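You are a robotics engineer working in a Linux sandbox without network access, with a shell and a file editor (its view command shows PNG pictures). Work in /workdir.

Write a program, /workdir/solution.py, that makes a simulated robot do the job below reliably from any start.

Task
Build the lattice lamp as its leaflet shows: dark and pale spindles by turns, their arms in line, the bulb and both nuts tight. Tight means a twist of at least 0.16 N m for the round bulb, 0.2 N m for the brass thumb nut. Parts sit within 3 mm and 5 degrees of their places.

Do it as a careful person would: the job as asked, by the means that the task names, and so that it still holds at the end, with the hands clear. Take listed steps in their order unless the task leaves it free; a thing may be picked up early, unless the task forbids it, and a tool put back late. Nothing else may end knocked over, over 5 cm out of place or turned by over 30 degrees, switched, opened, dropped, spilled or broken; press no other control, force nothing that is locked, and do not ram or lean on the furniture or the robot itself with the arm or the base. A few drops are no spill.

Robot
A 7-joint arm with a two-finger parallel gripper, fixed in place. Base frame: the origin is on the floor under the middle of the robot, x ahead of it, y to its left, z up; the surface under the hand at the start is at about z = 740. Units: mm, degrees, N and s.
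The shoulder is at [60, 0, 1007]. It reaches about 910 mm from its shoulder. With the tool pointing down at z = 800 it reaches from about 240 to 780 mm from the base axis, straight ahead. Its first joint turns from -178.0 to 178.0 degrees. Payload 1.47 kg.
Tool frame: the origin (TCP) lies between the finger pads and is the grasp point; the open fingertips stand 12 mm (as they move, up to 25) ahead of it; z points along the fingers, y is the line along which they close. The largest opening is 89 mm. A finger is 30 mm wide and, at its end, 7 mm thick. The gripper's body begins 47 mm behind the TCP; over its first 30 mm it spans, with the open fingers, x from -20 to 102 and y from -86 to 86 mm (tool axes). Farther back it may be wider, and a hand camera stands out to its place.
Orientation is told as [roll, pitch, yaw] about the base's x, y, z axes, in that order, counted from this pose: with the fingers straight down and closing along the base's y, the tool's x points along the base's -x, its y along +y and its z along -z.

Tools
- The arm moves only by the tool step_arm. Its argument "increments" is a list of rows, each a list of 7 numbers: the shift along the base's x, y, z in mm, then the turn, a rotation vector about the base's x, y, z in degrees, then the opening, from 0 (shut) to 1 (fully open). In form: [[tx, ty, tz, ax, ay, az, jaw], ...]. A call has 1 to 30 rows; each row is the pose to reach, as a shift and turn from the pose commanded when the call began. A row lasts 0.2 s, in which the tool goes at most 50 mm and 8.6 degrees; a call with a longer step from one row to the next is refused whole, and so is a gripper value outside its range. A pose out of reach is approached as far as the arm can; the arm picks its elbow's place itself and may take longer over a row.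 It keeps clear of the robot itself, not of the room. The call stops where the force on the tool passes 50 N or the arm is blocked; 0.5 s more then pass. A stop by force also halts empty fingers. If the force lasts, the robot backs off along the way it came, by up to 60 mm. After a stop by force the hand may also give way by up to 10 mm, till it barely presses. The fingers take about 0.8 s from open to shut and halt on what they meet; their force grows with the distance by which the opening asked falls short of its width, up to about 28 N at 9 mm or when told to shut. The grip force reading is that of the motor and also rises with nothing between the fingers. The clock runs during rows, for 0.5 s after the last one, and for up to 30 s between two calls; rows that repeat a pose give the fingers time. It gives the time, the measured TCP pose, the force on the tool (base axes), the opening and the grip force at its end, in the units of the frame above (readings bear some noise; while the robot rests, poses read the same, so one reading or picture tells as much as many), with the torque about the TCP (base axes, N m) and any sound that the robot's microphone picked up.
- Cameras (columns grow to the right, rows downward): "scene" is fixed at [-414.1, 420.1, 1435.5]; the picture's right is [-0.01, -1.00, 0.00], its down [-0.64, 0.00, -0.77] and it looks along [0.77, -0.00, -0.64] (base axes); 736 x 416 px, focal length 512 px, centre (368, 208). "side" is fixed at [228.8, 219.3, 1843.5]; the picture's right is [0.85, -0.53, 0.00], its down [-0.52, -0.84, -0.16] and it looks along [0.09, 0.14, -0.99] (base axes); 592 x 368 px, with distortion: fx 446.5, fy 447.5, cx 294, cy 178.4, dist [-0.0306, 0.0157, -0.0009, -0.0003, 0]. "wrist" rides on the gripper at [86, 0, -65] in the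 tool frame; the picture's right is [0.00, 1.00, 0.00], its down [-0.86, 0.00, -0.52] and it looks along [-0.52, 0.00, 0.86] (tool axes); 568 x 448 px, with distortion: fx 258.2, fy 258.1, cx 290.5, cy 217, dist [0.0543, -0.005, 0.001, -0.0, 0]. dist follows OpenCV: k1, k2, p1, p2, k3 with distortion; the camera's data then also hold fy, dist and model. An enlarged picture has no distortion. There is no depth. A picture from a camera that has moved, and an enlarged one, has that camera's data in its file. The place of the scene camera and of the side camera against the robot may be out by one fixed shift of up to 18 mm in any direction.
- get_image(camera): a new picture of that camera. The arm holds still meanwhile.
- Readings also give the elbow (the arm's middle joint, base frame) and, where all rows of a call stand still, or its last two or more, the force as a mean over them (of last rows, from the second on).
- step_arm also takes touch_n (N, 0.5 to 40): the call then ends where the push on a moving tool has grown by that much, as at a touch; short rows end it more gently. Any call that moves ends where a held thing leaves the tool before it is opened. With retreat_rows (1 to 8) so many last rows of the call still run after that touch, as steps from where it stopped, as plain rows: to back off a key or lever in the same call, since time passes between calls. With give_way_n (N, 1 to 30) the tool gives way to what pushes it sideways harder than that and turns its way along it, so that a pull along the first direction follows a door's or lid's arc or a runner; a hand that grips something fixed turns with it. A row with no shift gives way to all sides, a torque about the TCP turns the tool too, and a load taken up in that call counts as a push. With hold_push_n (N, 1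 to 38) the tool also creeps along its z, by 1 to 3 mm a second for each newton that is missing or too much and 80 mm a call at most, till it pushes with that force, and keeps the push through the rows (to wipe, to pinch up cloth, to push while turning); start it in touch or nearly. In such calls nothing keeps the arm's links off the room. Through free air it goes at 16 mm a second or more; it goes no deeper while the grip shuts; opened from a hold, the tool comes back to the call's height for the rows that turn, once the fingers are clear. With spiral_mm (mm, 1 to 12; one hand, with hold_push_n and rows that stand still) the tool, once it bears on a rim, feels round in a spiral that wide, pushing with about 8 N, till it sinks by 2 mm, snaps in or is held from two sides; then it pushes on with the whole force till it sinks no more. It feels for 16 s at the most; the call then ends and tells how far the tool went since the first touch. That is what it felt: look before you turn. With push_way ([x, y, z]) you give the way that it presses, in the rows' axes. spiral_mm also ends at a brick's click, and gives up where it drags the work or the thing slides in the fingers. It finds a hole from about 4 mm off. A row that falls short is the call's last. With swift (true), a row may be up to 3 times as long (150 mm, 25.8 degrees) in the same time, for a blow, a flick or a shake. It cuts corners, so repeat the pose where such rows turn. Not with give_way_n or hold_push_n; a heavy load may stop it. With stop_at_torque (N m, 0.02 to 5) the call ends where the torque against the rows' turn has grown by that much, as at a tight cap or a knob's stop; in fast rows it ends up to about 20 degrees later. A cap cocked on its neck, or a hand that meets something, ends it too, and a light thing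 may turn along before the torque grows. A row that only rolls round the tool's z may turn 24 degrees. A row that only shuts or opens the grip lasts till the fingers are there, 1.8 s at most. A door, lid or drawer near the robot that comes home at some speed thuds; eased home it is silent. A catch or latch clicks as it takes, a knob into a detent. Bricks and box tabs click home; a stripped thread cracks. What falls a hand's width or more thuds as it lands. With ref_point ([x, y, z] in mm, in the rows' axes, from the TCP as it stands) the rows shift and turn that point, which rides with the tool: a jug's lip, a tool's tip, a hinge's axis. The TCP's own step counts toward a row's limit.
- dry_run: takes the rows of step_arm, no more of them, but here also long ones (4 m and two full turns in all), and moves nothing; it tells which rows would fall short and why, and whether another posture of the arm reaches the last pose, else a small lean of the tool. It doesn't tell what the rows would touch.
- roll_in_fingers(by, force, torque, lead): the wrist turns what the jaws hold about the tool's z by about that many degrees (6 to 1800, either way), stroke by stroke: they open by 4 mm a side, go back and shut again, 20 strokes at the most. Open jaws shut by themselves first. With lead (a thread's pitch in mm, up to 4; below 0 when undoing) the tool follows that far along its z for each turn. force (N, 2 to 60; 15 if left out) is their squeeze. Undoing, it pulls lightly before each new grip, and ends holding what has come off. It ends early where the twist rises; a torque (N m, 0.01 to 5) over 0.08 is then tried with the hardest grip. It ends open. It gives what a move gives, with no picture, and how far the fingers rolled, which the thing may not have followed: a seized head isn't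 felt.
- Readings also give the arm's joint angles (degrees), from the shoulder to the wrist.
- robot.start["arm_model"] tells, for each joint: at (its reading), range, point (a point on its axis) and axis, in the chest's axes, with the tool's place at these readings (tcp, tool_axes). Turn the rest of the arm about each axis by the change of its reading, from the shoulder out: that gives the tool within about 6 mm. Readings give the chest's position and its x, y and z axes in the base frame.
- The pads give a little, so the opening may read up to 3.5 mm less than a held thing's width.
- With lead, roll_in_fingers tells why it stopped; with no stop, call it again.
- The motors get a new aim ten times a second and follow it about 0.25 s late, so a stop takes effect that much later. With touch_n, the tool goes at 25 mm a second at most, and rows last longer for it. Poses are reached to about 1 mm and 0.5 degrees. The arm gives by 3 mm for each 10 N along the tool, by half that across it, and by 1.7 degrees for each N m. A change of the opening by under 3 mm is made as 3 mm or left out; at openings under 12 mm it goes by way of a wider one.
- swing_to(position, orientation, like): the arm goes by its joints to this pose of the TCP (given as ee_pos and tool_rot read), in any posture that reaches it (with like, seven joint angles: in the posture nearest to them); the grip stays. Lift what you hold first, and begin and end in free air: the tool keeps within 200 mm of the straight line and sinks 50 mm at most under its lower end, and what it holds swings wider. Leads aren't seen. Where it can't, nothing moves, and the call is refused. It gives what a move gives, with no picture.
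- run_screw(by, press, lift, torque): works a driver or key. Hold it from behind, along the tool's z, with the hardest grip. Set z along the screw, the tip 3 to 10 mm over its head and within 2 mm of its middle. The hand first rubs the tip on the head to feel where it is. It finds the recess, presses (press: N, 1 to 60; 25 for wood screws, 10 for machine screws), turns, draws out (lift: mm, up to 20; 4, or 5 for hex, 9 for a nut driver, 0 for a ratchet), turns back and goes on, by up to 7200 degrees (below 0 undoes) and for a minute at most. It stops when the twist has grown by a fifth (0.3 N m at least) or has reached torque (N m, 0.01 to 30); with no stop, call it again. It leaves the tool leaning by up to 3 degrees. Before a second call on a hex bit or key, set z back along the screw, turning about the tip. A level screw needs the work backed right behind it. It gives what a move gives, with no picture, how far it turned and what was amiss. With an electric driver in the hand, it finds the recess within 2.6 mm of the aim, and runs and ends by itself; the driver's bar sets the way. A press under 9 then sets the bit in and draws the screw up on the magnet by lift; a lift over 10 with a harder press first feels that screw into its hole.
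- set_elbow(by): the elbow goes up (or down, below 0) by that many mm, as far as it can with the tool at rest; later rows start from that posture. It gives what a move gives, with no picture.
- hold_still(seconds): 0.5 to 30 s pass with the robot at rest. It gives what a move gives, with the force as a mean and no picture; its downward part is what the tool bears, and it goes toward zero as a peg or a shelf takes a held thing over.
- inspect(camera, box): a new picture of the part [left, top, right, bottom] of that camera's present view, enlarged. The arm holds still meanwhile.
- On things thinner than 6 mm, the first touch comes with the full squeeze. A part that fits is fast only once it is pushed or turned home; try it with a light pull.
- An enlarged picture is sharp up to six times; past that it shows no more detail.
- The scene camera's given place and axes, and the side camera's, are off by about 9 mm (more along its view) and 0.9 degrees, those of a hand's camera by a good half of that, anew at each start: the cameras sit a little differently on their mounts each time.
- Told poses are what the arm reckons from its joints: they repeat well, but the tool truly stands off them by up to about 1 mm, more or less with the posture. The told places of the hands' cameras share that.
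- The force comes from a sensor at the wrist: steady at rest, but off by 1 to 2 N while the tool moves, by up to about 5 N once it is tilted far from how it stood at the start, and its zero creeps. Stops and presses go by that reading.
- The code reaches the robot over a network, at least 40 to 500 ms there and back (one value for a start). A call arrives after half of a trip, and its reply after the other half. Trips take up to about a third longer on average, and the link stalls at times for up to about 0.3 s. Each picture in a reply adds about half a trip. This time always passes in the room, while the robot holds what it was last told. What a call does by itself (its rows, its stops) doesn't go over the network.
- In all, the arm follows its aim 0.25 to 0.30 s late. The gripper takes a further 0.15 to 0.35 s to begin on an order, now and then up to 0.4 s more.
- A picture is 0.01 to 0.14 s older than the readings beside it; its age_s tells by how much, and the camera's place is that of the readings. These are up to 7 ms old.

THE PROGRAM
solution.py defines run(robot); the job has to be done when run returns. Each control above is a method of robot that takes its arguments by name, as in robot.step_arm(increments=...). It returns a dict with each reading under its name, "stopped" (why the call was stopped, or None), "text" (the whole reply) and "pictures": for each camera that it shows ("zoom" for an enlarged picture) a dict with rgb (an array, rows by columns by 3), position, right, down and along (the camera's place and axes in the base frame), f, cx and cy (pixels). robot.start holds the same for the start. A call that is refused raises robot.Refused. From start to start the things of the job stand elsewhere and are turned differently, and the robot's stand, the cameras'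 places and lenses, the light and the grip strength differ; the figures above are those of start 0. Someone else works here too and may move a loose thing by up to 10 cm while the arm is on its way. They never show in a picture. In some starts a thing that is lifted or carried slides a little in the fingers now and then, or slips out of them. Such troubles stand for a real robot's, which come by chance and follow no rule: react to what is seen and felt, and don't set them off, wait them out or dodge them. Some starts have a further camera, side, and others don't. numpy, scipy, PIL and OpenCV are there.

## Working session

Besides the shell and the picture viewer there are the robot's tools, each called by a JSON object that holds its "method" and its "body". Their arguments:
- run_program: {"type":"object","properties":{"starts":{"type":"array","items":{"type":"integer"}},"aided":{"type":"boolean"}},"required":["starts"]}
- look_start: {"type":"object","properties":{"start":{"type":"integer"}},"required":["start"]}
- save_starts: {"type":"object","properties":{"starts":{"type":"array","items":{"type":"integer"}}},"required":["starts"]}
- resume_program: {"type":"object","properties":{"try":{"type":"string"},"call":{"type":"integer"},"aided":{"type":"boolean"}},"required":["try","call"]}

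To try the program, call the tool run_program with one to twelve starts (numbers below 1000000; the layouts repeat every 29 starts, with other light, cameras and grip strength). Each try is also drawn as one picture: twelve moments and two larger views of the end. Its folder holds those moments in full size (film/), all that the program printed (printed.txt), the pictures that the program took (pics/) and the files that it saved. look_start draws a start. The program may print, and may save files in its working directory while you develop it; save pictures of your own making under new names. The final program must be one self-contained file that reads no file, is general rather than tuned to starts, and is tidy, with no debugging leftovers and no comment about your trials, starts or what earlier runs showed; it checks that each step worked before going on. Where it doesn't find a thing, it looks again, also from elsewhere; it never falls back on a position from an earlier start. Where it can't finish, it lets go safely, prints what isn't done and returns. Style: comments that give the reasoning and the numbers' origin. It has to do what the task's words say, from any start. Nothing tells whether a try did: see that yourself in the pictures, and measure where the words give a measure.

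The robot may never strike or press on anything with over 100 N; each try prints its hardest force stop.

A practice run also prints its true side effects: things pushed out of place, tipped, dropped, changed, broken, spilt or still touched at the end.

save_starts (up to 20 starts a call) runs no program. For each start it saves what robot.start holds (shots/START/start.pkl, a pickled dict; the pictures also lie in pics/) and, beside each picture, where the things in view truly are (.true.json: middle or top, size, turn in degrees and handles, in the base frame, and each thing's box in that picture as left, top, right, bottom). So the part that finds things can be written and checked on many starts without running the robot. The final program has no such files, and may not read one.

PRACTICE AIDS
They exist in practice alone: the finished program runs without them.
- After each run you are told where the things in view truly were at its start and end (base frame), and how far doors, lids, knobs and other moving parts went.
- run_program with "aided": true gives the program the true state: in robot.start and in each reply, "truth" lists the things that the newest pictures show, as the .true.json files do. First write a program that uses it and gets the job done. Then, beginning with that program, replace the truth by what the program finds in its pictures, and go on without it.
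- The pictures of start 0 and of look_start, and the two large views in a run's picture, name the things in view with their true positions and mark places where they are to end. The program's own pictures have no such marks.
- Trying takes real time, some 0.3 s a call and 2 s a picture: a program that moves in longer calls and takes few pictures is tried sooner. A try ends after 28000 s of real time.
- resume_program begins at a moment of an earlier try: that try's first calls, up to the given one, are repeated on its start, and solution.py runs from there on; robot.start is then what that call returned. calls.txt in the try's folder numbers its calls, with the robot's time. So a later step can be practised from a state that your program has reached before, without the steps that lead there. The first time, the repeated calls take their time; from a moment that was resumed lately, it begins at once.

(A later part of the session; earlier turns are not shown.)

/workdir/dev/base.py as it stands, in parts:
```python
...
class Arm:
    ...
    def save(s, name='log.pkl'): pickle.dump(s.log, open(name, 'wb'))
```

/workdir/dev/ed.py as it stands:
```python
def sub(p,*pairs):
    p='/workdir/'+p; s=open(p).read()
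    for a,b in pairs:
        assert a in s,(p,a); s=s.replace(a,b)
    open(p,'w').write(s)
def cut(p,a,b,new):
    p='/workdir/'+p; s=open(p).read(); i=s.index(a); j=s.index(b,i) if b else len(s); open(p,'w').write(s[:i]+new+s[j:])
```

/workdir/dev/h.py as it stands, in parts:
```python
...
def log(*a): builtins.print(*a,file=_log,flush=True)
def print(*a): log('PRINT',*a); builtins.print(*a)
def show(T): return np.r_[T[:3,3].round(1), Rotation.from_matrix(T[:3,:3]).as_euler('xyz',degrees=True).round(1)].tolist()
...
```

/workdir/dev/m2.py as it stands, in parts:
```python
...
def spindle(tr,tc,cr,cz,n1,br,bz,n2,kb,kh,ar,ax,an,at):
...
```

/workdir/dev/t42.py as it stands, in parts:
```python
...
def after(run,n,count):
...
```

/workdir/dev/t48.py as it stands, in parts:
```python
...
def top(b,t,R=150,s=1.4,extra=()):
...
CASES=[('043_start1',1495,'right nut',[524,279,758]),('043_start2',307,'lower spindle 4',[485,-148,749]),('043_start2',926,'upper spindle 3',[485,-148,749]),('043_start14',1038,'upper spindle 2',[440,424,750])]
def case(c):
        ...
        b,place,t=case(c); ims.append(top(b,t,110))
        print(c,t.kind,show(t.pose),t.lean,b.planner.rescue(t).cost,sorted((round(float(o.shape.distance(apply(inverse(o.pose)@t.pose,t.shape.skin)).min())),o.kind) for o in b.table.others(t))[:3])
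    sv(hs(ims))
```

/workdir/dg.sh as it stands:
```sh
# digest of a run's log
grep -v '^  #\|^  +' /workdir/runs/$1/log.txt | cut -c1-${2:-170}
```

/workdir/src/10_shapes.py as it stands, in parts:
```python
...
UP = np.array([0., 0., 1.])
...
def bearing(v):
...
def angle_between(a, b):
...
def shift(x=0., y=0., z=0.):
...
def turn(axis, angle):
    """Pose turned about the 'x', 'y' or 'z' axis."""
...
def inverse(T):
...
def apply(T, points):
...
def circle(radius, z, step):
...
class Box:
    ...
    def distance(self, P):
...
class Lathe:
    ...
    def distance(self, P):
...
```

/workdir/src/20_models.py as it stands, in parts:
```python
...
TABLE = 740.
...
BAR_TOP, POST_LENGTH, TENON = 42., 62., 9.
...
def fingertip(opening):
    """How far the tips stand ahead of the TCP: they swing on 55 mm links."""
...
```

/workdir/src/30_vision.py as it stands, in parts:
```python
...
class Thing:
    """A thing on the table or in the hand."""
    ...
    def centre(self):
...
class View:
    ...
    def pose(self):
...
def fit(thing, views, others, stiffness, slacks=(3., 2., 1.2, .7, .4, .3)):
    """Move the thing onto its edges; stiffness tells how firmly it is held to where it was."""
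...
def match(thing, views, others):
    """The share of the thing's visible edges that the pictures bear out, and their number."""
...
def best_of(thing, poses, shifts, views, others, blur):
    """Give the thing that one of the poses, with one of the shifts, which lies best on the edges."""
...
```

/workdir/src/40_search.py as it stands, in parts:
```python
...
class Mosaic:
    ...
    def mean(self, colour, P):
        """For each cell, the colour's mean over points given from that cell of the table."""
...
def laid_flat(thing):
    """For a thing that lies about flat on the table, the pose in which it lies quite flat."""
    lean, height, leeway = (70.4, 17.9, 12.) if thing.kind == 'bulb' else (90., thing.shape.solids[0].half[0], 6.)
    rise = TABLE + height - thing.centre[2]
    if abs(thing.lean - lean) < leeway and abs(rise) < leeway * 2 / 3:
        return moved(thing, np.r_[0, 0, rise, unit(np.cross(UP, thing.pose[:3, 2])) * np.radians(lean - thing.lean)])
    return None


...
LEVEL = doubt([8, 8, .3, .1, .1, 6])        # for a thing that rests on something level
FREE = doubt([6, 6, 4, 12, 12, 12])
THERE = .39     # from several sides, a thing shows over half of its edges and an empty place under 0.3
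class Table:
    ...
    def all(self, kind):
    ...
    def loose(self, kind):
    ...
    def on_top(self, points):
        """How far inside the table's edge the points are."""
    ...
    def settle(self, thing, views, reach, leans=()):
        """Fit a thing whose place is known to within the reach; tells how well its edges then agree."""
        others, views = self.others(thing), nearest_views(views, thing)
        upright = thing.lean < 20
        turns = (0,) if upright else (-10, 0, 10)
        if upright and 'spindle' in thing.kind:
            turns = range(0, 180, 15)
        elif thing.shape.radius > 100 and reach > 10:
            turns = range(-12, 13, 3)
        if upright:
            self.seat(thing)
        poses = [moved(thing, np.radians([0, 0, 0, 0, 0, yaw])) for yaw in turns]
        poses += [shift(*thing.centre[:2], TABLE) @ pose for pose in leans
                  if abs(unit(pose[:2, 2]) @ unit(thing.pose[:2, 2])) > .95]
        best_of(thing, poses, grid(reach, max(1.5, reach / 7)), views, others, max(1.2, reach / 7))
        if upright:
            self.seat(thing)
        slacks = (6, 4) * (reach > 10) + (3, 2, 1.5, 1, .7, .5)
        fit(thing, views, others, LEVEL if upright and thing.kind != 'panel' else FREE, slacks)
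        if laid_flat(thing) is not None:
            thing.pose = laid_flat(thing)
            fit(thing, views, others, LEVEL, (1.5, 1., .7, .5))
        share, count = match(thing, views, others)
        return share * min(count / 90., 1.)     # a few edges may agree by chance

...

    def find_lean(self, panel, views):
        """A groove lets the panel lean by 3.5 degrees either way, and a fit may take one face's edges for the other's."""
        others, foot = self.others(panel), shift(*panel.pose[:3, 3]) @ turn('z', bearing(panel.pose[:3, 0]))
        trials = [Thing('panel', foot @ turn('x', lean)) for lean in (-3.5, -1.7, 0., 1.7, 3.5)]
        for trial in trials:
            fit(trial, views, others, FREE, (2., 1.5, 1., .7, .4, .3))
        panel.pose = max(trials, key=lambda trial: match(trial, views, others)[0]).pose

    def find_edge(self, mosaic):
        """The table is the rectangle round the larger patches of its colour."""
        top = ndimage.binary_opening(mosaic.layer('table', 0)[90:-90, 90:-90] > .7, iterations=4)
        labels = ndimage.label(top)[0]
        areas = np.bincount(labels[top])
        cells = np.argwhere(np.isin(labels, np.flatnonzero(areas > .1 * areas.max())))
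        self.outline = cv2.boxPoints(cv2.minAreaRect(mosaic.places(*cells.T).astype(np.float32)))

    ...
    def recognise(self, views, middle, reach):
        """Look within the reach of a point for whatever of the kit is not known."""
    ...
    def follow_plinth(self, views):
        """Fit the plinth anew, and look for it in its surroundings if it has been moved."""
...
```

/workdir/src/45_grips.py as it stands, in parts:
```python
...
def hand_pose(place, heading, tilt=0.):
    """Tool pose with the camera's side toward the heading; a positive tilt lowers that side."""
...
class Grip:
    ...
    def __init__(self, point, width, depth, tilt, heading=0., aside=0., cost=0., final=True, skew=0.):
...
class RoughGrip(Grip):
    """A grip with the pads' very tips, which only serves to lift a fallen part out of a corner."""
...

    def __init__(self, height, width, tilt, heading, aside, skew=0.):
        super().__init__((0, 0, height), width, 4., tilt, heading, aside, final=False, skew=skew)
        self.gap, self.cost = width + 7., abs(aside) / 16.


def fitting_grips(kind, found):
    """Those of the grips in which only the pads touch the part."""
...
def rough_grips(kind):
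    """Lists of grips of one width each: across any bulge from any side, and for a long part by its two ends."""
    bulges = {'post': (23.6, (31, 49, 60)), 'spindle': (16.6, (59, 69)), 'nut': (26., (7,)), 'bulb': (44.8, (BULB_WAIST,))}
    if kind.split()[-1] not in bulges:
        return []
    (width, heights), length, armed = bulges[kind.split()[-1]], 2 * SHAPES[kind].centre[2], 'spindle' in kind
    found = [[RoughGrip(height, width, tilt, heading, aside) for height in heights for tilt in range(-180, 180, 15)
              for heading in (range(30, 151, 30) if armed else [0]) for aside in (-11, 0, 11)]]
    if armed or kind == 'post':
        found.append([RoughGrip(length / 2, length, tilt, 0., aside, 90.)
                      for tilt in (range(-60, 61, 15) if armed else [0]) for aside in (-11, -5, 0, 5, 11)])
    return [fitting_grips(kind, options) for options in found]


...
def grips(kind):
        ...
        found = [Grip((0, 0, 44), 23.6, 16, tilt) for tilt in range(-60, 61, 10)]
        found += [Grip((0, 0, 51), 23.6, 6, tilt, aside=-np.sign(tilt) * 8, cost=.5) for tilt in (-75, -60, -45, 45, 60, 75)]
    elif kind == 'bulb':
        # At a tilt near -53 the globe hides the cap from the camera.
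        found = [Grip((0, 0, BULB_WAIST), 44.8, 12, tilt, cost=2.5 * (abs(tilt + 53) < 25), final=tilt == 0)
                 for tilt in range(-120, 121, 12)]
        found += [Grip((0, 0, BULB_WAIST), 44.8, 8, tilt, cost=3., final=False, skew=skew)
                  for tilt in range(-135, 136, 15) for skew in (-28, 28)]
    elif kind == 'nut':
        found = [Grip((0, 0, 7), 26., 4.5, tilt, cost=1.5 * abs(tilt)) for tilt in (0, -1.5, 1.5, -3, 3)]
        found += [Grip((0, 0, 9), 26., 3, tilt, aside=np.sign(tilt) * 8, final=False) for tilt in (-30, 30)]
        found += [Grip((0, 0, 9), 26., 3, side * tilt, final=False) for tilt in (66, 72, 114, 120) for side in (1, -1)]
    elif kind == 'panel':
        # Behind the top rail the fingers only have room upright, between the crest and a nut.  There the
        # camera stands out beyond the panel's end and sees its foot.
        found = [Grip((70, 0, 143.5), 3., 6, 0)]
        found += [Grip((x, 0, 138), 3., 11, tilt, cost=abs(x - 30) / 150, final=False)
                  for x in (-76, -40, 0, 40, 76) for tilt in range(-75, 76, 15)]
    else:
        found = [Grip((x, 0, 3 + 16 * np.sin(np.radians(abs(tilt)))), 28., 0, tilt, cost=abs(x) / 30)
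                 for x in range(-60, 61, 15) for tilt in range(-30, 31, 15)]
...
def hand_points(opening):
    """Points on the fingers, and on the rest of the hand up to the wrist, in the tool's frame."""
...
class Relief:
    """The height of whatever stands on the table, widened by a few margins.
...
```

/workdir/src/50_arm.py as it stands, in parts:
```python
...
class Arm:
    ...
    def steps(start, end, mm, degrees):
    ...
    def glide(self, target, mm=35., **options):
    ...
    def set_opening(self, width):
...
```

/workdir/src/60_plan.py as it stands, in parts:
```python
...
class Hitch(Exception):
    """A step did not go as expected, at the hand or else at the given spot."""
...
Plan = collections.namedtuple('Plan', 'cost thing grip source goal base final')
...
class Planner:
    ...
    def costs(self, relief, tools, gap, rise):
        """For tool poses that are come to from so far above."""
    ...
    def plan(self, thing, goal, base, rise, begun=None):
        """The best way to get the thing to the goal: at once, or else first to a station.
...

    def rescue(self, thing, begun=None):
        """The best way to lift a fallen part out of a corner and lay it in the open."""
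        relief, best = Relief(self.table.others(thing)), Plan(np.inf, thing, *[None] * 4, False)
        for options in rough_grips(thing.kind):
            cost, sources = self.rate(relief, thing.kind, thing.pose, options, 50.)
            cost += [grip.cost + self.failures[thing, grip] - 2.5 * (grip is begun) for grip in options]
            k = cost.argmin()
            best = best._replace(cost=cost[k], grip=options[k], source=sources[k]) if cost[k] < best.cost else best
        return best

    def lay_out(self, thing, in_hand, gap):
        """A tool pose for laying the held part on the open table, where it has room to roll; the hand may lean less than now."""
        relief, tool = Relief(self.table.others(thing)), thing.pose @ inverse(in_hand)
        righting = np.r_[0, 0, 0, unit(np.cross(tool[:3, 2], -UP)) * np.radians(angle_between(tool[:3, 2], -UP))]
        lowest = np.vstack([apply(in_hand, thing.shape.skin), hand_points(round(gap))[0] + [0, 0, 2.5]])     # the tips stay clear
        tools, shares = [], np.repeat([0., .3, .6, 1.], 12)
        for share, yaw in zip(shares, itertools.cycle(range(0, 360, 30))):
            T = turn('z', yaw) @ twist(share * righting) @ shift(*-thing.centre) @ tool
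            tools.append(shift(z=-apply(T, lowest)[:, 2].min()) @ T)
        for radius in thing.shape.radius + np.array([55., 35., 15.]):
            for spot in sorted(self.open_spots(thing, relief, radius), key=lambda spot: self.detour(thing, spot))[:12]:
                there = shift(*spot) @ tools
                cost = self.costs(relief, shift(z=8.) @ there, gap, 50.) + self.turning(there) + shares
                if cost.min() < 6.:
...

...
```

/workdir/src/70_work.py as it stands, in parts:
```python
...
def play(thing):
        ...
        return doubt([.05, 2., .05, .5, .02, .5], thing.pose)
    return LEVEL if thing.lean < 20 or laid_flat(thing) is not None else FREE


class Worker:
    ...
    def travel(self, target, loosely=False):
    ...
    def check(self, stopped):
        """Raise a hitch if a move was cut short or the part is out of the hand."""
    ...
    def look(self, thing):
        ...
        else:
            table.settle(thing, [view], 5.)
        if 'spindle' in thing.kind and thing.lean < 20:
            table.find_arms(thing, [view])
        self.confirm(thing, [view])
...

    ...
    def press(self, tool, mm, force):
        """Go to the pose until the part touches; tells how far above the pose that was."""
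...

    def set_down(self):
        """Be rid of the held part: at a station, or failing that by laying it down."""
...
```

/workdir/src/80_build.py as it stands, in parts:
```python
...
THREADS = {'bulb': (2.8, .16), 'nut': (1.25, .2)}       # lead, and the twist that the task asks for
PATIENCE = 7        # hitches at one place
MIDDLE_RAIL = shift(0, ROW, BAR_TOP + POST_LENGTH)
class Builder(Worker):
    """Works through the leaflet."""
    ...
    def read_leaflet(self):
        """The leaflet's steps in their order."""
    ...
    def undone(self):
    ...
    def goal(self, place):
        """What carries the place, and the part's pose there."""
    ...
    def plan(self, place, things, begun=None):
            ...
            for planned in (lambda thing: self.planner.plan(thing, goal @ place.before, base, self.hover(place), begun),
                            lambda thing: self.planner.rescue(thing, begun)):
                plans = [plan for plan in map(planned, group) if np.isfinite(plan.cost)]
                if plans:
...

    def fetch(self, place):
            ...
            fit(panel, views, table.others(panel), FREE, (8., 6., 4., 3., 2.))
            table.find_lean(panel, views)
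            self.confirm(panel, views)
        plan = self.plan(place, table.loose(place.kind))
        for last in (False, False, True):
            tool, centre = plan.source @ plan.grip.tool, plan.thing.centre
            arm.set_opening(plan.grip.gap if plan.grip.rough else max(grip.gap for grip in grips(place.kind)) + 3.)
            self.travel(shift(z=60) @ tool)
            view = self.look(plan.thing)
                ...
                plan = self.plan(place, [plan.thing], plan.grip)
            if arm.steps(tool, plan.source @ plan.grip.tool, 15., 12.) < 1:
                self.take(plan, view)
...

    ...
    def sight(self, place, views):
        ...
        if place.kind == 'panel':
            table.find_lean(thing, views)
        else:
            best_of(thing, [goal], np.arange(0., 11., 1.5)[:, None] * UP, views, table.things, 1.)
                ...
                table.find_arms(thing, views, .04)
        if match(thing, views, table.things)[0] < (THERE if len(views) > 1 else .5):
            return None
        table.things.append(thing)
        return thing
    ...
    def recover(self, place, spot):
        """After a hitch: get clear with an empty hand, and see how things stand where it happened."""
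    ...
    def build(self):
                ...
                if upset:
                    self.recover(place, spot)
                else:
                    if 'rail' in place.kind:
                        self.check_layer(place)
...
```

```bash
cd /workdir && bash dg.sh 043_start6 210 | sed -n '/CHECKPOINT 1632 RECOVER/,$p' | grep -v '^judge.*True\|^refit\|^lowered\|^TRUTH\|^arms' | head -20; grep -h "+ panel" runs/043_start6/log.txt | head -1; grep -h "confirm panel\|^look.*panel" runs/0{37,38,40,41,43}*/log.txt | cut -c1-100; python3 - <<'EOF'
import numpy as np,glob
from PIL import Image
f=sorted(glob.glob('/workdir/runs/043_start6/v/*.jpg'),key=lambda p:int(p.split('/')[-1].split('.')[0].strip('s')))
f=[p for p in f if 1560<int(p.split('/')[-1].split('.')[0].strip('s'))<1640]; print([p.split('/')[-1] for p in f])
ims=[np.array(Image.open(p).resize((568,448))) for p in f if 's.' not in p][:4]
Image.fromarray(np.vstack([np.hstack(ims[:2]),np.hstack(ims[2:4])])).save('/workdir/v/m.png')
EOF
```

```text
CHECKPOINT 1632 RECOVER panel t 3328.5
recognise 1s missing {} gone []
+ panel 0.08/0.72 [717.8, 246.4, 751.8, 5.4, -0.0, 147.0] 
  rejected [('panel', 0.0, [809.0, 271.0, 828.0])]
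CHECKPOINT 1670 BUILD panel t 3395.1
confirm panel 0.48/901 [718.7, 247.5, 751.8, 3.9, -0.2, 147.0]
plan panel cost 3.8 tilt 0 final True take [665.7, 293.2, 913.7, 178.9, -0.2, 147.0] put [380.8, 401.1, 931.3, -176.9, -0.0, 140.9] 0.1s
look 1688 panel 0.45/323 [0.5, 0.8, -0.1, 0.3, -0.2, -0.1] 
plan panel cost 0.8 tilt 0 final True take [665.7, 293.2, 913.7, 178.6, -0.2, 146.9] put [380.8, 401.1, 931.3, -176.9, -0.0, 140.9] 0.1s
take 1692 0.45/602 [-0.1, -0.1, 0.0, -0.0, 0.0, 0.0]  w 2.7
along panel 1703 0.83/189 change in panel axes [1.5, -0.4, -0.7, -0.2, -0.6, -0.0]
sight panel [1.3, 0.6, -1.2, -3.2, -0.6, -0.1]
sight panel [2.6, 0.8, -2.0, 0.4, -1.0, -0.1]
sight panel [-0.3, -0.9, -0.1, -0.1, 0.0, 0.1]
CHECKPOINT 1752 end t 3538.9
PRINT undone [] []
  + panel 0.09/0.57 [720.5, 250.2, 755.5, 0.8, 0.2, 146.6] 
confirm panel 0.74/971 [607.0, -363.7, 753.7, 3.3, -0.0, 55.4]
look 765 panel 0.77/303 [1.0, -0.7, -0.1, -0.2, -0.3, -0.1] 
confirm panel 0.82/848 [813.4, 167.0, 753.7, 3.2, 0.1, 148.0]
look 952 panel 0.88/261 [0.1, 0.2, -0.0, 0.2, -0.1, -0.2] 
confirm panel 0.78/880 [708.6, 257.8, 751.9, 3.2, 0.0, 131.3]
look 871 panel 0.80/268 [0.1, 0.1, -0.0, 0.0, -0.0, -0.0] 
confirm panel 0.76/883 [820.4, 50.2, 752.8, 3.3, 0.0, 131.2]
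look 753 panel 0.92/244 [-0.1, -0.1, 0.0, 0.1, -0.1, -0.0] 
confirm panel 0.85/882 [707.1, 253.9, 752.6, 3.2, -0.0, 130.9]
look 695 panel 0.85/294 [-0.3, -0.2, 0.0, 0.0, -0.0, 0.0] 
confirm panel 0.85/929 [603.6, -484.9, 752.6, 3.1, -0.0, 99.6]
look 1105 panel 0.87/284 [-0.0, -0.0, -0.0, 0.0, 0.0, 0.2] 
confirm panel 0.79/840 [594.3, -490.3, 751.8, 3.3, -0.1, 89.0]
look 917 panel 0.83/284 [1.5, -0.0, -0.1, -0.0, -0.2, 0.0] 
confirm panel 0.72/917 [859.4, 88.6, 752.6, 3.0, -0.1, 129.5]
look 830 panel 0.88/168 [0.2, 0.1, -0.0, -0.1, 0.1, -0.1] 
confirm panel 0.77/825 [780.0, 107.2, 751.3, 3.4, -0.1, 138.4]
look 785 panel 0.84/277 [0.8, 0.9, -0.1, 0.2, -0.2, -0.1] 
confirm panel 0.80/900 [738.7, 161.5, 752.4, 3.2, -0.1, 131.8]
look 856 panel 0.87/263 [0.4, 0.3, -0.0, 0.0, -0.0, 0.1] 
confirm panel 0.85/802 [791.6, 77.7, 752.0, 3.1, -0.0, 150.7]
look 822 panel 0.88/362 [-0.8, -1.5, 0.1, -0.2, 0.1, 0.1] 
confirm panel 0.70/844 [620.6, -397.6, 752.9, 2.9, 0.2, 112.6]
look 889 panel 0.77/294 [0.3, 0.1, -0.0, 0.0, -0.0, 0.5] 
confirm panel 0.77/974 [784.0, 158.7, 752.5, 3.1, -0.0, 114.1]
confirm panel 0.73/971 [783.8, 159.0, 752.1, 3.1, -0.2, 114.1]
confirm panel 0.76/974 [783.9, 158.9, 752.1, 3.1, -0.1, 114.1]
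confirm panel 0.72/973 [783.8, 159.0, 752.0, 3.1, -0.1, 114.1]
confirm panel 0.76/974 [784.0, 158.9, 752.0, 3.1, -0.1, 114.1]
confirm panel 0.75/974 [783.8, 158.9, 752.1, 3.1, -0.1, 114.1]
confirm panel 0.77/974 [783.9, 158.8, 752.2, 3.1, -0.1, 114.1]
confirm panel 0.74/840 [865.7, 204.6, 752.8, 3.0, 0.1, 163.6]
look 964 panel 0.85/294 [-0.0, -0.1, 0.0, 0.0, 0.0, 0.1] 
confirm panel 0.73/914 [572.9, -272.7, 752.5, 3.2, 0.0, 93.9]
look 800 panel 0.86/301 [-0.1, -0.0, 0.0, 0.0, 0.1, 0.2] 
confirm panel 0.75/958 [783.7, 159.0, 752.0, 3.1, -0.2, 114.1]
look 824 panel 0.85/277 [0.0, 0.0, -0.0, 0.1, -0.1, 0.0] 
confirm panel 0.80/832 [873.9, 126.0, 753.4, 2.9, -0.0, 134.4]
look 2154 panel 0.87/238 [-0.2, -0.2, -0.0, 0.1, -0.1, -0.1] 
confirm panel 0.48/902 [718.7, 247.6, 751.8, 3.9, -0.2, 146.9]
look 1576 panel 0.43/311 [0.1, 0.2, -0.0, 0.1, -0.0, 0.0] 
confirm panel 0.48/902 [718.8, 247.6, 751.8, 3.9, -0.2, 147.0]
look 1632 panel 0.44/327 [0.4, 0.7, -0.1, 0.2, -0.2, 0.0] 
confirm panel 0.48/901 [718.7, 247.5, 751.8, 3.9, -0.2, 147.0]
look 1688 panel 0.45/323 [0.5, 0.8, -0.1, 0.3, -0.2, -0.1] 
['1571.jpg', '1576.jpg', '1577s.jpg', '1583.jpg', '1613.jpg', '1627.jpg', '1632.jpg', '1633s.jpg']
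```

View /workdir/v/m.png

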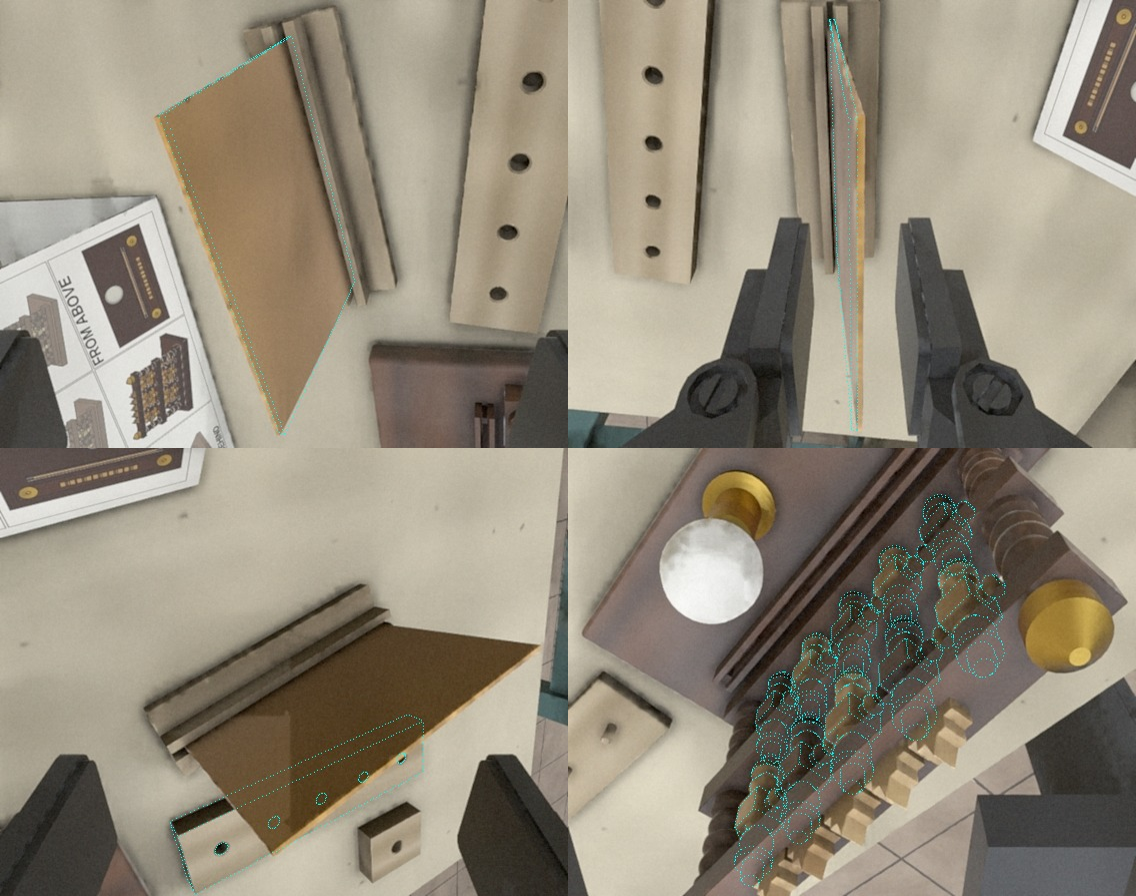

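```bash
cd /workdir && grep -n "class Thing" -A28 src/*.py | cut -d- -f2- | head -40; grep -n "^def best_of" -A26 src/30_vision.py; grep -n "^def match" -A22 src/30_vision.py;  grep -n "^def evidence" -A10 src/30_vision.py; cat dev/t42.py | head -30; grep -n "def loadview" -A14 dev/dv.py
```

```text
src/30_vision.py:14:class Thing:
15-    """A thing on the table or in the hand."""
16-
17-    def __init__(self, kind, pose, shape=None):
18-        self.kind, self.pose, self.shape = kind, pose, shape or SHAPES[kind]
19-        self.place = None       # its place on the lamp, once it sits there
20-
21-    @property
22-    def centre(self):
23-        return apply(self.pose, self.shape.centre)
24-
25-    @property
26-    def lean(self):
27-        return angle_between(self.pose[:3, 2], UP)
28-
29-
30-def sample(image, uv):
31-    """The image's values at pixel places of any array shape."""
32-    flat = np.clip(uv.reshape(-1, 2), -9, 9999).astype(np.float32)
33-    count = len(flat)
34-    flat = np.pad(flat, ((0, 1024 - count % 1024), (0, 0))).reshape(-1, 1024, 2)
35-    values = cv2.remap(image, flat, None, cv2.INTER_LINEAR)
36-    return values.reshape(-1, image.shape[2])[:count].reshape(uv.shape[:-1] + image.shape[2:])
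37-
38-
39-class View:
40-    """A picture without distortion, its edges, and where the camera and the tool were."""
41-
42-    def __init__(self, picture, tool, opening, camera):
250:def best_of(thing, poses, shifts, views, others, blur):
251-    """Give the thing that one of the poses, with one of the shifts, which lies best on the edges."""
252-    scores = np.zeros((len(poses), len(shifts)))
253-    for k, pose in enumerate(poses):
254-        count = 0
255-        for view in views:
256-            X, normal = view.outline(thing.shape, pose, others, gap=5.)
257-            if len(X) >= 6:
258-                uv, depth = view.project(X + shifts[:, None])
259-                field = sample(view.soft(min(blur * view.f / depth.mean(), 8.)), uv)
260-                scores[k] += (field * doubled(normal)).sum(axis=(1, 2))
261-                count += len(X)
262-        scores[k] /= np.sqrt(count + 20)        # in units of what chance would give
263-    k, j = np.unravel_index(scores.argmax(), scores.shape)
264-    thing.pose = shift(*shifts[j]) @ poses[k]
265-
266-
267-def grid(reach, step):
268-    """Level shifts within a square."""
269-    ticks = np.arange(-round(reach / step), round(reach / step) + 1) * step
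270-    return np.array([[x, y, 0.] for x in ticks for y in ticks])
271-
272-
273-def finger_sightings(views):
274-    return [(Thing('fingers', view.tool, finger_outline(view.opening)), [view], (), doubt([.01] * 6)) for view in views]
275-
276-
232:def match(thing, views, others):
233-    """The share of the thing's visible edges that the pictures bear out, and their number."""
234-    hits = count = 0
235-    for view in views:
236-        X, normal = view.outline(thing.shape, thing.pose, others)
237-        if len(X) >= 6:
238-            offset, strength, sigma = view.nearest_edges(X, normal, .5)
239-            hits += (strength * np.exp(-.5 * (offset / sigma) ** 2)).sum()
240-            count += len(X)
241-    return hits / max(count, 1), count
242-
243-
244-def evidence(thing, views, others, most=np.inf):
245-    """Unlike the share, this gains nothing from a pose that hides edges; chance bears out up to 0.4 of them."""
246-    share, count = match(thing, views, others)
247-    return (share - .42) * min(count, most)
248-
249-
250-def best_of(thing, poses, shifts, views, others, blur):
251-    """Give the thing that one of the poses, with one of the shifts, which lies best on the edges."""
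252-    scores = np.zeros((len(poses), len(shifts)))
253-    for k, pose in enumerate(poses):
254-        count = 0
244:def evidence(thing, views, others, most=np.inf):
245-    """Unlike the share, this gains nothing from a pose that hides edges; chance bears out up to 0.4 of them."""
246-    share, count = match(thing, views, others)
247-    return (share - .42) * min(count, most)
248-
249-
250-def best_of(thing, poses, shifts, views, others, blur):
251-    """Give the thing that one of the poses, with one of the shifts, which lies best on the edges."""
252-    scores = np.zeros((len(poses), len(shifts)))
253-    for k, pose in enumerate(poses):
254-        count = 0
exec(open('/workdir/dev/dv.py').read())
def case(run,ns):
    V=[loadview(run,ns[0])]; cam=V[0].camera; V+=[loadview(run,n,cam) for n in ns[1:]]
    tb=Table(cam); tb.things=V[-1].things; tb.plinth=tb.things[0]; tb.outline=V[-1].d['outline']
    for v in V: align(v,tb.landmarks(),tb.things)
    return tb,V
import os
def after(run,n,count):
    ns=sorted(int(f[:-4]) for f in os.listdir(f'/workdir/runs/{run}/v') if f.endswith('.pkl')); return [k for k in ns if k>n][:count]
if __name__=='__main__':
    tb,V=case('042_start6',after('042_start6',252,9)); print([v.f for v in V],V[0].rgb.shape)
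    c=np.array([417,409,773.]); ims=[]
    for v in V:
        uv,d=v.project(c); u,w=uv.astype(int); r=int(75*v.f/d); f=np.linalg.norm(v.unexplained(tb.things,1.5),axis=2)
        cr=lambda im:cv2.resize(cv2.getRectSubPix(im,(2*r,2*r),(float(u),float(w))),(200,200))
        ims.append(vs([cr((255*(v.rgb/255.)**.6).astype('uint8')),cr(np.dstack([(f*400).clip(0,255).astype('uint8')]*3))]))
    sv(vs([hs(ims[:5]),hs(ims[5:])]))
65:def loadview(run,n,cam=None):
66-    d=pickle.load(open(sorted(glob.glob(f'/workdir/runs/*{run}'))[-1]+f'/v/{n}.pkl','rb'))
67-    if cam is None: cam=Camera(); cam.error=d['error']; cam.mount=d.get('mount',cam.mount); cam.table_tone=d['tone']
68-    if d['pic']['rgb'].ndim<3: d['pic']['rgb']=cv2.imdecode(d['pic']['rgb'],1)
69-    v=View(d['pic'],d['tool'],d['opening'],cam); v.d=d
70-    v.things=[Thing(k,T) for k,T,b in d['things']]
71-    for t,x in zip(v.things,d['things']): t.place=x[2][0] if isinstance(x[2],tuple) else x[2]
72-    v.held=None if d['held'] is None else v.things[d['held']]
73-    return v
74-def loadside(run,n):
75-    p=pickle.load(open(sorted(glob.glob(f'/workdir/runs/*{run}'))[-1]+f'/v/{n}s.pkl','rb')); return View(p,shift(0,0,5000),50,Camera())
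```

```bash
cd /workdir && cat > /tmp/e3.py <<'EOF'
exec(open('dev/ed.py').read())
sub('src/30_vision.py',('''        return angle_between(self.pose[:3, 2], UP)

''','''        return angle_between(self.pose[:3, 2], UP)

    @property
    def upright(self):
        return self.lean < 6.

'''))
sub('src/40_search.py',("        upright = thing.lean < 20\n","        upright = thing.upright\n"),
('''    if abs(thing.lean - lean) < leeway and abs(rise) < leeway * 2 / 3:
''','''    propped = 'spindle' in thing.kind and abs(thing.pose[2, 0]) > .2        # by one of its arms
    if abs(thing.lean - lean) < leeway and abs(rise) < leeway * 2 / 3 and not propped:
'''),
('''        if laid_flat(thing) is not None:
            thing.pose = laid_flat(thing)
''','''        if 'spindle' in thing.kind and not upright:
            rolls = [thing.pose @ turn('z', roll) for roll in range(0, 180, 10)]
            best_of(thing, rolls, np.outer(range(-2, 5), UP), views, others, 1.)
            fit(thing, views, others, FREE, (1.5, 1., .7, .5))
        if laid_flat(thing) is not None:
            thing.pose = laid_flat(thing)
'''),
('''        """A groove lets the panel lean by 3.5 degrees either way, and a fit may take one face's edges for the other's."""
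''','''        """A groove lets the panel lean by some degrees either way, and a fit may take one face's edges for the other's."""
'''),
("for lean in (-3.5, -1.7, 0., 1.7, 3.5)]","for lean in np.arange(-most, most + 1., 1.75)]"),
("def find_lean(self, panel, views):","def find_lean(self, panel, views, most):"),
('''    def find_edge(self, mosaic):''','''    def find_wedged(self, spindle, views):
        """Fit a spindle that may stand askew in its hole; tells if the pictures show one."""
        others, collar = self.others(spindle), spindle.pose @ shift(z=TENON)
        poses = [shift(z=lean / 7.) @ collar @ turn('z', side) @ turn('y', lean) @ turn('z', yaw - side) @ shift(z=-TENON)
                 for lean in (7, 14, 21) for side in range(0, 360, 15) for yaw in (-30, 0, 30)]
        best_of(spindle, poses, np.zeros((1, 3)), views, others, 1.5)
        return self.settle(spindle, views, 1.5) > .5

    def find_edge(self, mosaic):'''))
sub('src/70_work.py',("return LEVEL if thing.lean < 20 or laid_flat","return LEVEL if thing.upright or laid_flat"),
("        if 'spindle' in thing.kind and thing.lean < 20:\n","        if 'spindle' in thing.kind and thing.upright:\n"),
('''    def set_down(self):''','''    def rake(self, plan):
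        """Draw a cornered part into the open under the shut fingertips, which follow it down if it rolls ahead."""
        arm = self.arm
        arm.set_opening(0.)
        self.travel(shift(z=25.) @ plan.source)
        self.press(shift(z=-6.) @ plan.source, 2., 3.)
        end = plan.goal @ inverse(plan.source) @ arm.aim
        self.check(arm.glide(end, 4., hold_push_n=3., push_way=[0, 0, -1]))
        self.check(arm.glide(shift(z=40.) @ arm.aim, 8.))
        self.table.things.remove(plan.thing)
        raise Hitch('the part was drawn into the open and is looked for anew')

    def set_down(self):'''))
sub('src/40_search.py',("if 'spindle' in thing.kind and thing.lean < 20:","if 'spindle' in thing.kind and thing.upright:"))
sub('src/60_plan.py',('''    def lay_out(self''','''    def stroke(self, thing, begun=None):
        """A plan with no grip: the poses of the shut fingertips between which they draw a fallen part out of a corner."""
        best = Plan(np.inf, thing, *[None] * 4, False)
        if thing.upright and thing.pose[2, 3] > TABLE + 3.:     # it stands in something
            return best
        others, skin, fingers = self.table.others(thing), apply(thing.pose, thing.shape.skin), hand_points(0)[0]
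        leans = [turn('z', side) @ turn('y', lean) @ hand_pose((0, 0, 0), heading)
                 for side in range(0, 360, 30) for lean in (10, 25, 40, 55) for heading in range(0, 360, 45)]
        leans = np.array([shift(*-min(apply(T, fingers[fingers[:, 2] > fingertip(0.) - 1.]), key=lambda p: p[2])) @ T for T in leans])
        tops = [max(skin[np.linalg.norm((skin - mark)[:, :2], axis=1) < 4.], key=lambda p: p[2])
                for mark in apply(thing.pose, np.outer([1., .5, 1.5], thing.shape.centre))]
        relief, tools = Relief(others), np.vstack([shift(*top) @ leans for top in tops])
        start = self.costs(relief, tools, 2., 30.) + 2 * (1 + tools[:, 2, 2]) + (np.arange(len(tools)) >= len(leans))
        tools, start = tools[start.argsort()[:100]], np.sort(start)[:100]
        for way in np.vstack([circle(30., 0., 12.)[0], circle(50., 0., 20.)[0]]):
            path = skin + np.linspace(0, 1, 5)[1:, None, None] * way
            blocked = sum((other.shape.distance(apply(inverse(other.pose), path.reshape(-1, 3))) < -1.).mean() for other in others
                          if np.linalg.norm(other.centre - thing.centre) < other.shape.radius + thing.shape.radius + 50.)
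            cost = start + 40. * blocked + sum(self.costs(relief, shift(*share * way) @ tools, 2., 30.) for share in (.5, 1.)) / 2
            there = Thing(thing.kind, shift(*way) @ thing.pose)
            if cost.min() < best.cost and self.table.on_top(there.centre[None]) > 40.:
                cost += min(self.rescue(there, relief=relief).cost, 10.)
                if cost.min() < best.cost:
                    best = best._replace(cost=cost.min(), source=tools[cost.argmin()], goal=shift(*way) @ tools[cost.argmin()])
        return best

    def lay_out(self'''),
('''    def rescue(self, thing, begun=None):
        """The best way to lift a fallen part out of a corner and lay it in the open."""
        relief, best = Relief(self.table.others(thing)), Plan(np.inf, thing, *[None] * 4, False)
''','''    def rescue(self, thing, relief, begun=None):
        """The best way to lift a fallen part out of a corner and lay it in the open."""
        best = Plan(np.inf, thing, *[None] * 4, False)
'''),("self.rescue(there, relief=relief)","self.rescue(there, relief)"),("def stroke(self, thing, begun=None):","def stroke(self, thing):"))
sub('src/80_build.py',('''                            lambda thing: self.planner.rescue(thing, begun)):
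''','''                            lambda thing: self.planner.rescue(thing, Relief(self.table.others(thing)), begun),
                            self.planner.stroke):
'''),
('''        for last in (False, False, True):
            tool,''','''        for last in (False, False, True):
            if not plan.grip:
                self.rake(plan)
            tool,'''),
("            if arm.steps(tool, plan.source @ plan.grip.tool, 15., 12.) < 1:","            if plan.grip and arm.steps(tool, plan.source @ plan.grip.tool, 15., 12.) < 1:"),
("            table.find_lean(panel, views)\n","            table.find_lean(panel, views, 7.)\n"),
("            table.find_lean(thing, views)\n","            table.find_lean(thing, views, 3.5)\n"),
('''        if match(thing, views, table.things)[0] < (THERE if len(views) > 1 else .5):
            return None
''','''        share = match(thing, views, table.things)[0]
        wedged = Thing(place.kind, goal)
        if share < .5 and 'spindle' in thing.kind and len(views) > 1 and table.find_wedged(wedged, views):
            thing = wedged
        elif share < (THERE if len(views) > 1 else .5):
            return None
'''),
("PATIENCE = 7        # hitches at one place","PATIENCE = 10       # hitches at one place; a search in vain counts as two more"),
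('''                    self.recover(place, spot)
''','''                    self.recover(place, spot)
                    hitches[place.name] += 2 * (place in self.undone() and not self.table.loose(place.kind))
'''))
EOF
python3 /tmp/e3.py && grep -n "def circle" -A8 src/10_shapes.py && sed -i 's/b.planner.rescue(t).cost/b.planner.rescue(t,Relief(b.table.others(t))).cost/' dev/t48.py && cat > dev/t49.py <<'EOF'
exec(open('/workdir/dev/t48.py').read().split("if __name__")[0])
ims=[]
for c in CASES:
    b,place,t=case(c); t0=time.time(); p=b.planner.stroke(t); print(c[0],round(p.cost,1),p.source is not None and (show(p.source),(p.goal-p.source)[:3,3].round()),round(time.time()-t0,1))
    P=np.vstack(hand_points(0))[::4]
    ims.append(top(b,t,110,extra=[apply(p.source,P)[apply(p.source,P)[:,2]<TABLE+90],t.centre+np.linspace(0,1,30)[:,None]*(p.goal-p.source)[:3,3]+300*UP] if p.source is not None else ()))
sv(hs(ims))
EOF
python3 dev/t49.py
```

```text
79:def circle(radius, z, step):
80-    a = spaced(0., 2 * np.pi, min(step / radius, .6))
81-    c, s = np.cos(a), np.sin(a)
82-    return np.c_[radius * c, radius * s, np.full_like(a, z)], np.c_[-s, c, 0 * a]
83-
84-
85-def thinned(P, step):
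86-    """One of the points from each cube of this size."""
87-    return P[np.unique(np.round(P / step), axis=0, return_index=True)[1]]
043_start1 13.2 ([539.6, 267.6, 794.9, 134.72, 35.4, -150.16], array([-10., -49.,   0.])) 0.8
043_start2 1.6 ([481.6, -159.2, 784.2, 180.0, 10.0, 60.0], array([-17., -25.,   0.])) 1.7
043_start2 1.6 ([474.3, -149.0, 786.4, 180.0, 40.0, -90.0], array([ -6., -29.,   0.])) 1.3
043_start14 10.3 ([445.3, 411.1, 784.6, 180.0, 10.0, 90.0], array([-17.,  25.,   0.])) 2.2
```

View /workdir/v/m.png

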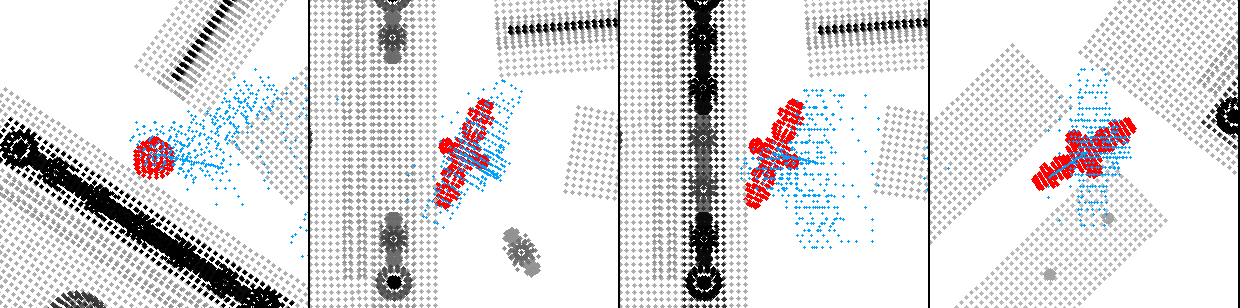

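```bash
cd /workdir && cat > /tmp/e4.py <<'EOF'
exec(open('dev/ed.py').read())
sub('src/45_grips.py',('''    def __init__(self, height, width, tilt, heading, aside, skew=0.):
        super().__init__((0, 0, height), width,''','''    def __init__(self, point, width, tilt, heading, aside, skew=0.):
        super().__init__(point, width,'''),
('''    """Lists of grips of one width each: across any bulge from any side, and for a long part by its two ends."""''',
'''    """Lists of grips of about one width each: across any bulge from any side, by a long part's ends, and across a nut's rims."""'''),
("RoughGrip(height, width, tilt, heading, aside) for","RoughGrip((0, 0, height), width, tilt, heading, aside) for"),
("range(30, 151, 30) if armed","range(30, 151, 15) if armed"),
("RoughGrip(length / 2, length,","RoughGrip((0, 0, length / 2), length,"),
('''    return [fitting_grips(kind, options) for options in found]''','''    if kind == 'nut':
        chords = ((0., 7.5, 28.7, 25.), (-1.4, 9.2, 27.4, 42.), (-4.3, 12.3, 28.7, 59.), (0., 12.3, 24.7, 90.))
        found.append([RoughGrip((0, side * y, z), across, tilt, 0., 0., side * skew)
                      for y, z, across, skew in chords for side in (1, -1) for tilt in range(-180, 180, 15)])
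    return [fitting_grips(kind, options) for options in found]'''))
EOF
python3 /tmp/e4.py; python3 dev/t48.py; python3 dev/t49.py; cat > dev/t50.py <<'EOF'
exec(open('/workdir/dev/t42.py').read().split("if __name__")[0])
print([len(x) for k in ('nut','dark spindle','post') for x in rough_grips(k)])
def builder(tb):
    b=Builder.__new__(Builder); b.table=tb; b.arm=type('A',(),dict(shoulder=np.array([60,0,1007.])))(); b.read_leaflet(); b.tight=set(); return b
# panel
tb,V=case('043_start6',after('043_start6',1558,3)); p=tb.all('panel')[0]; print(show(p.pose))
fit(p,V,tb.others(p),FREE,(8.,6.,4.,3.,2.)); tb.find_lean(p,V,7.); print('panel',show(p.pose),match(p,V,tb.others(p)))
# rolled spindle
tb,V=case('043_start14',after('043_start14',390,5)); t0=time.time(); tb.recognise(V,np.array([518,413,760.]),240.)
for t in tb.things[-1:]+tb.rejected[:2]: print(t.kind,t.centre.round(1),round(t.lean),round(t.pose[2,0],2),match(t,V,tb.others(t)),round(time.time()-t0))
# wedged
import re
for run in ('043_start14','043_start1','043_start2','043_start10','043_start4','043_start6'):
    L=open(f'runs/{run}/log.txt').read(); seen=set()
    for n,name in re.findall(r'judge (\d+) (\w+ spindle \d) False',L):
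        if (name) in seen: continue
        seen.add(name); n=int(n); ns=[k for k in after(run,n-25,30) if k<=n][-4:]
        if len(ns)<4: continue
        tb,V=case(run,ns); b=builder(tb); tb.follow_plinth(V); place=[q for q in b.places if q.name==name][0]; g=b.goal(place)[1]
        tb.things=[o for o in tb.things if o.kind!=place.kind or np.linalg.norm(o.centre-apply(g,[0,0,40]))>20]
        w=Thing(place.kind,g); t0=time.time(); r=tb.find_wedged(w,V); print(run,n,name,r,np.round(match(w,V,tb.things),2),w.centre.round(),round(w.lean,1),round(bearing(w.pose[:3,0])),round(time.time()-t0,1),flush=True)
EOF
python3 dev/t50.py
```

```text
('043_start1', 1495, 'right nut', [524, 279, 758]) nut [523.9, 278.8, 758.5, 176.83, 51.09, 175.47] 128.84196140625863 inf [(3, 'plinth'), (31, 'pale spindle'), (33, 'dark spindle')]
('043_start2', 307, 'lower spindle 4', [485, -148, 749]) pale spindle [448.3, -130.8, 748.7, -90.0, 0.26, -114.1] 90.0031573761161 inf [(0, 'plinth'), (22, 'stand'), (36, 'dark spindle')]
('043_start2', 926, 'upper spindle 3', [485, -148, 749]) pale spindle [448.3, -130.8, 748.7, -90.0, 0.26, -114.1] 90.0031573761161 inf [(0, 'plinth'), (22, 'stand'), (26, 'pale spindle')]
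('043_start14', 1038, 'upper spindle 2', [440, 424, 750]) dark spindle [461.8, 390.1, 748.5, 90.0, -10.27, -148.0] 89.99905548459067 inf [(-2, 'pegs'), (13, 'rack'), (17, 'plinth')]
043_start1 5.7 ([539.6, 267.6, 794.9, 134.72, 35.4, -150.16], array([ -6., -29.,   0.])) 1.2
043_start2 1.6 ([481.6, -159.2, 784.2, 180.0, 10.0, 60.0], array([-17., -25.,   0.])) 2.6
043_start2 1.6 ([474.3, -149.0, 786.4, 180.0, 40.0, -90.0], array([ -6., -29.,   0.])) 1.5
043_start14 8.7 ([450.8, 412.3, 783.0, 170.0, 0.0, -30.0], array([-17., -25.,   0.])) 2.8
[72, 192, 688, 45, 216, 5]
[717.5, 246.8, 752.0, 5.43, -0.07, 146.98]
panel [717.9, 246.2, 751.7, 5.53, 0.03, 146.99] (np.float64(0.8000312373716928), 898)
dark spindle [440.4 423.9 751.4] 90 0.34 (np.float64(0.6162830540842469), 1115) 30
dark spindle [440.4 423.9 751.4] 90 0.34 (np.float64(0.6160858508470268), 1113) 30
dark spindle [440.3 423.8 751.5] 89 -0.35 (np.float64(0.6015633947509466), 1061) 30
043_start14 390 lower spindle 5 False [  0.19 858.  ] [598. 206. 814.] 22.4 24 6.5
043_start14 1055 upper spindle 5 True [  0.65 833.  ] [614. 215. 896.] 16.0 -48 7.4
043_start14 1055 upper spindle 2 False [  0.2 794. ] [526. 267. 896.] 22.8 -66 7.9
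043_start1 238 lower spindle 5 False [  0.17 812.  ] [525. 339. 813.] 24.4 -153 6.0
043_start1 690 upper spindle 4 False [  0.14 927.  ] [507. 311. 895.] 23.1 28 6.7
043_start1 690 upper spindle 1 False [  0.19 936.  ] [449. 223. 896.] 22.4 59 6.2
043_start1 690 upper spindle 5 False [  0.17 862.  ] [524. 344. 894.] 16.1 -163 6.5
043_start1 690 upper spindle 3 False [  0.15 907.  ] [490. 284. 896.] 23.8 26 6.9
043_start2 709 upper spindle 3 False [  0.2 905. ] [ 487. -100.  895.] 22.7 109 7.1
043_start10 327 lower spindle 2 False [  0.43 959.  ] [576. 333. 819.] 8.9 -35 4.0
043_start10 402 lower spindle 3 False [  0.19 850.  ] [547. 319. 812.] 23.0 -54 6.7
043_start10 1498 upper spindle 3 False [  0.19 959.  ] [561. 314. 898.] 16.8 -170 6.7
043_start6 270 lower spindle 1 False [  0.15 824.  ] [354. 363. 813.] 23.7 -35 5.8
```

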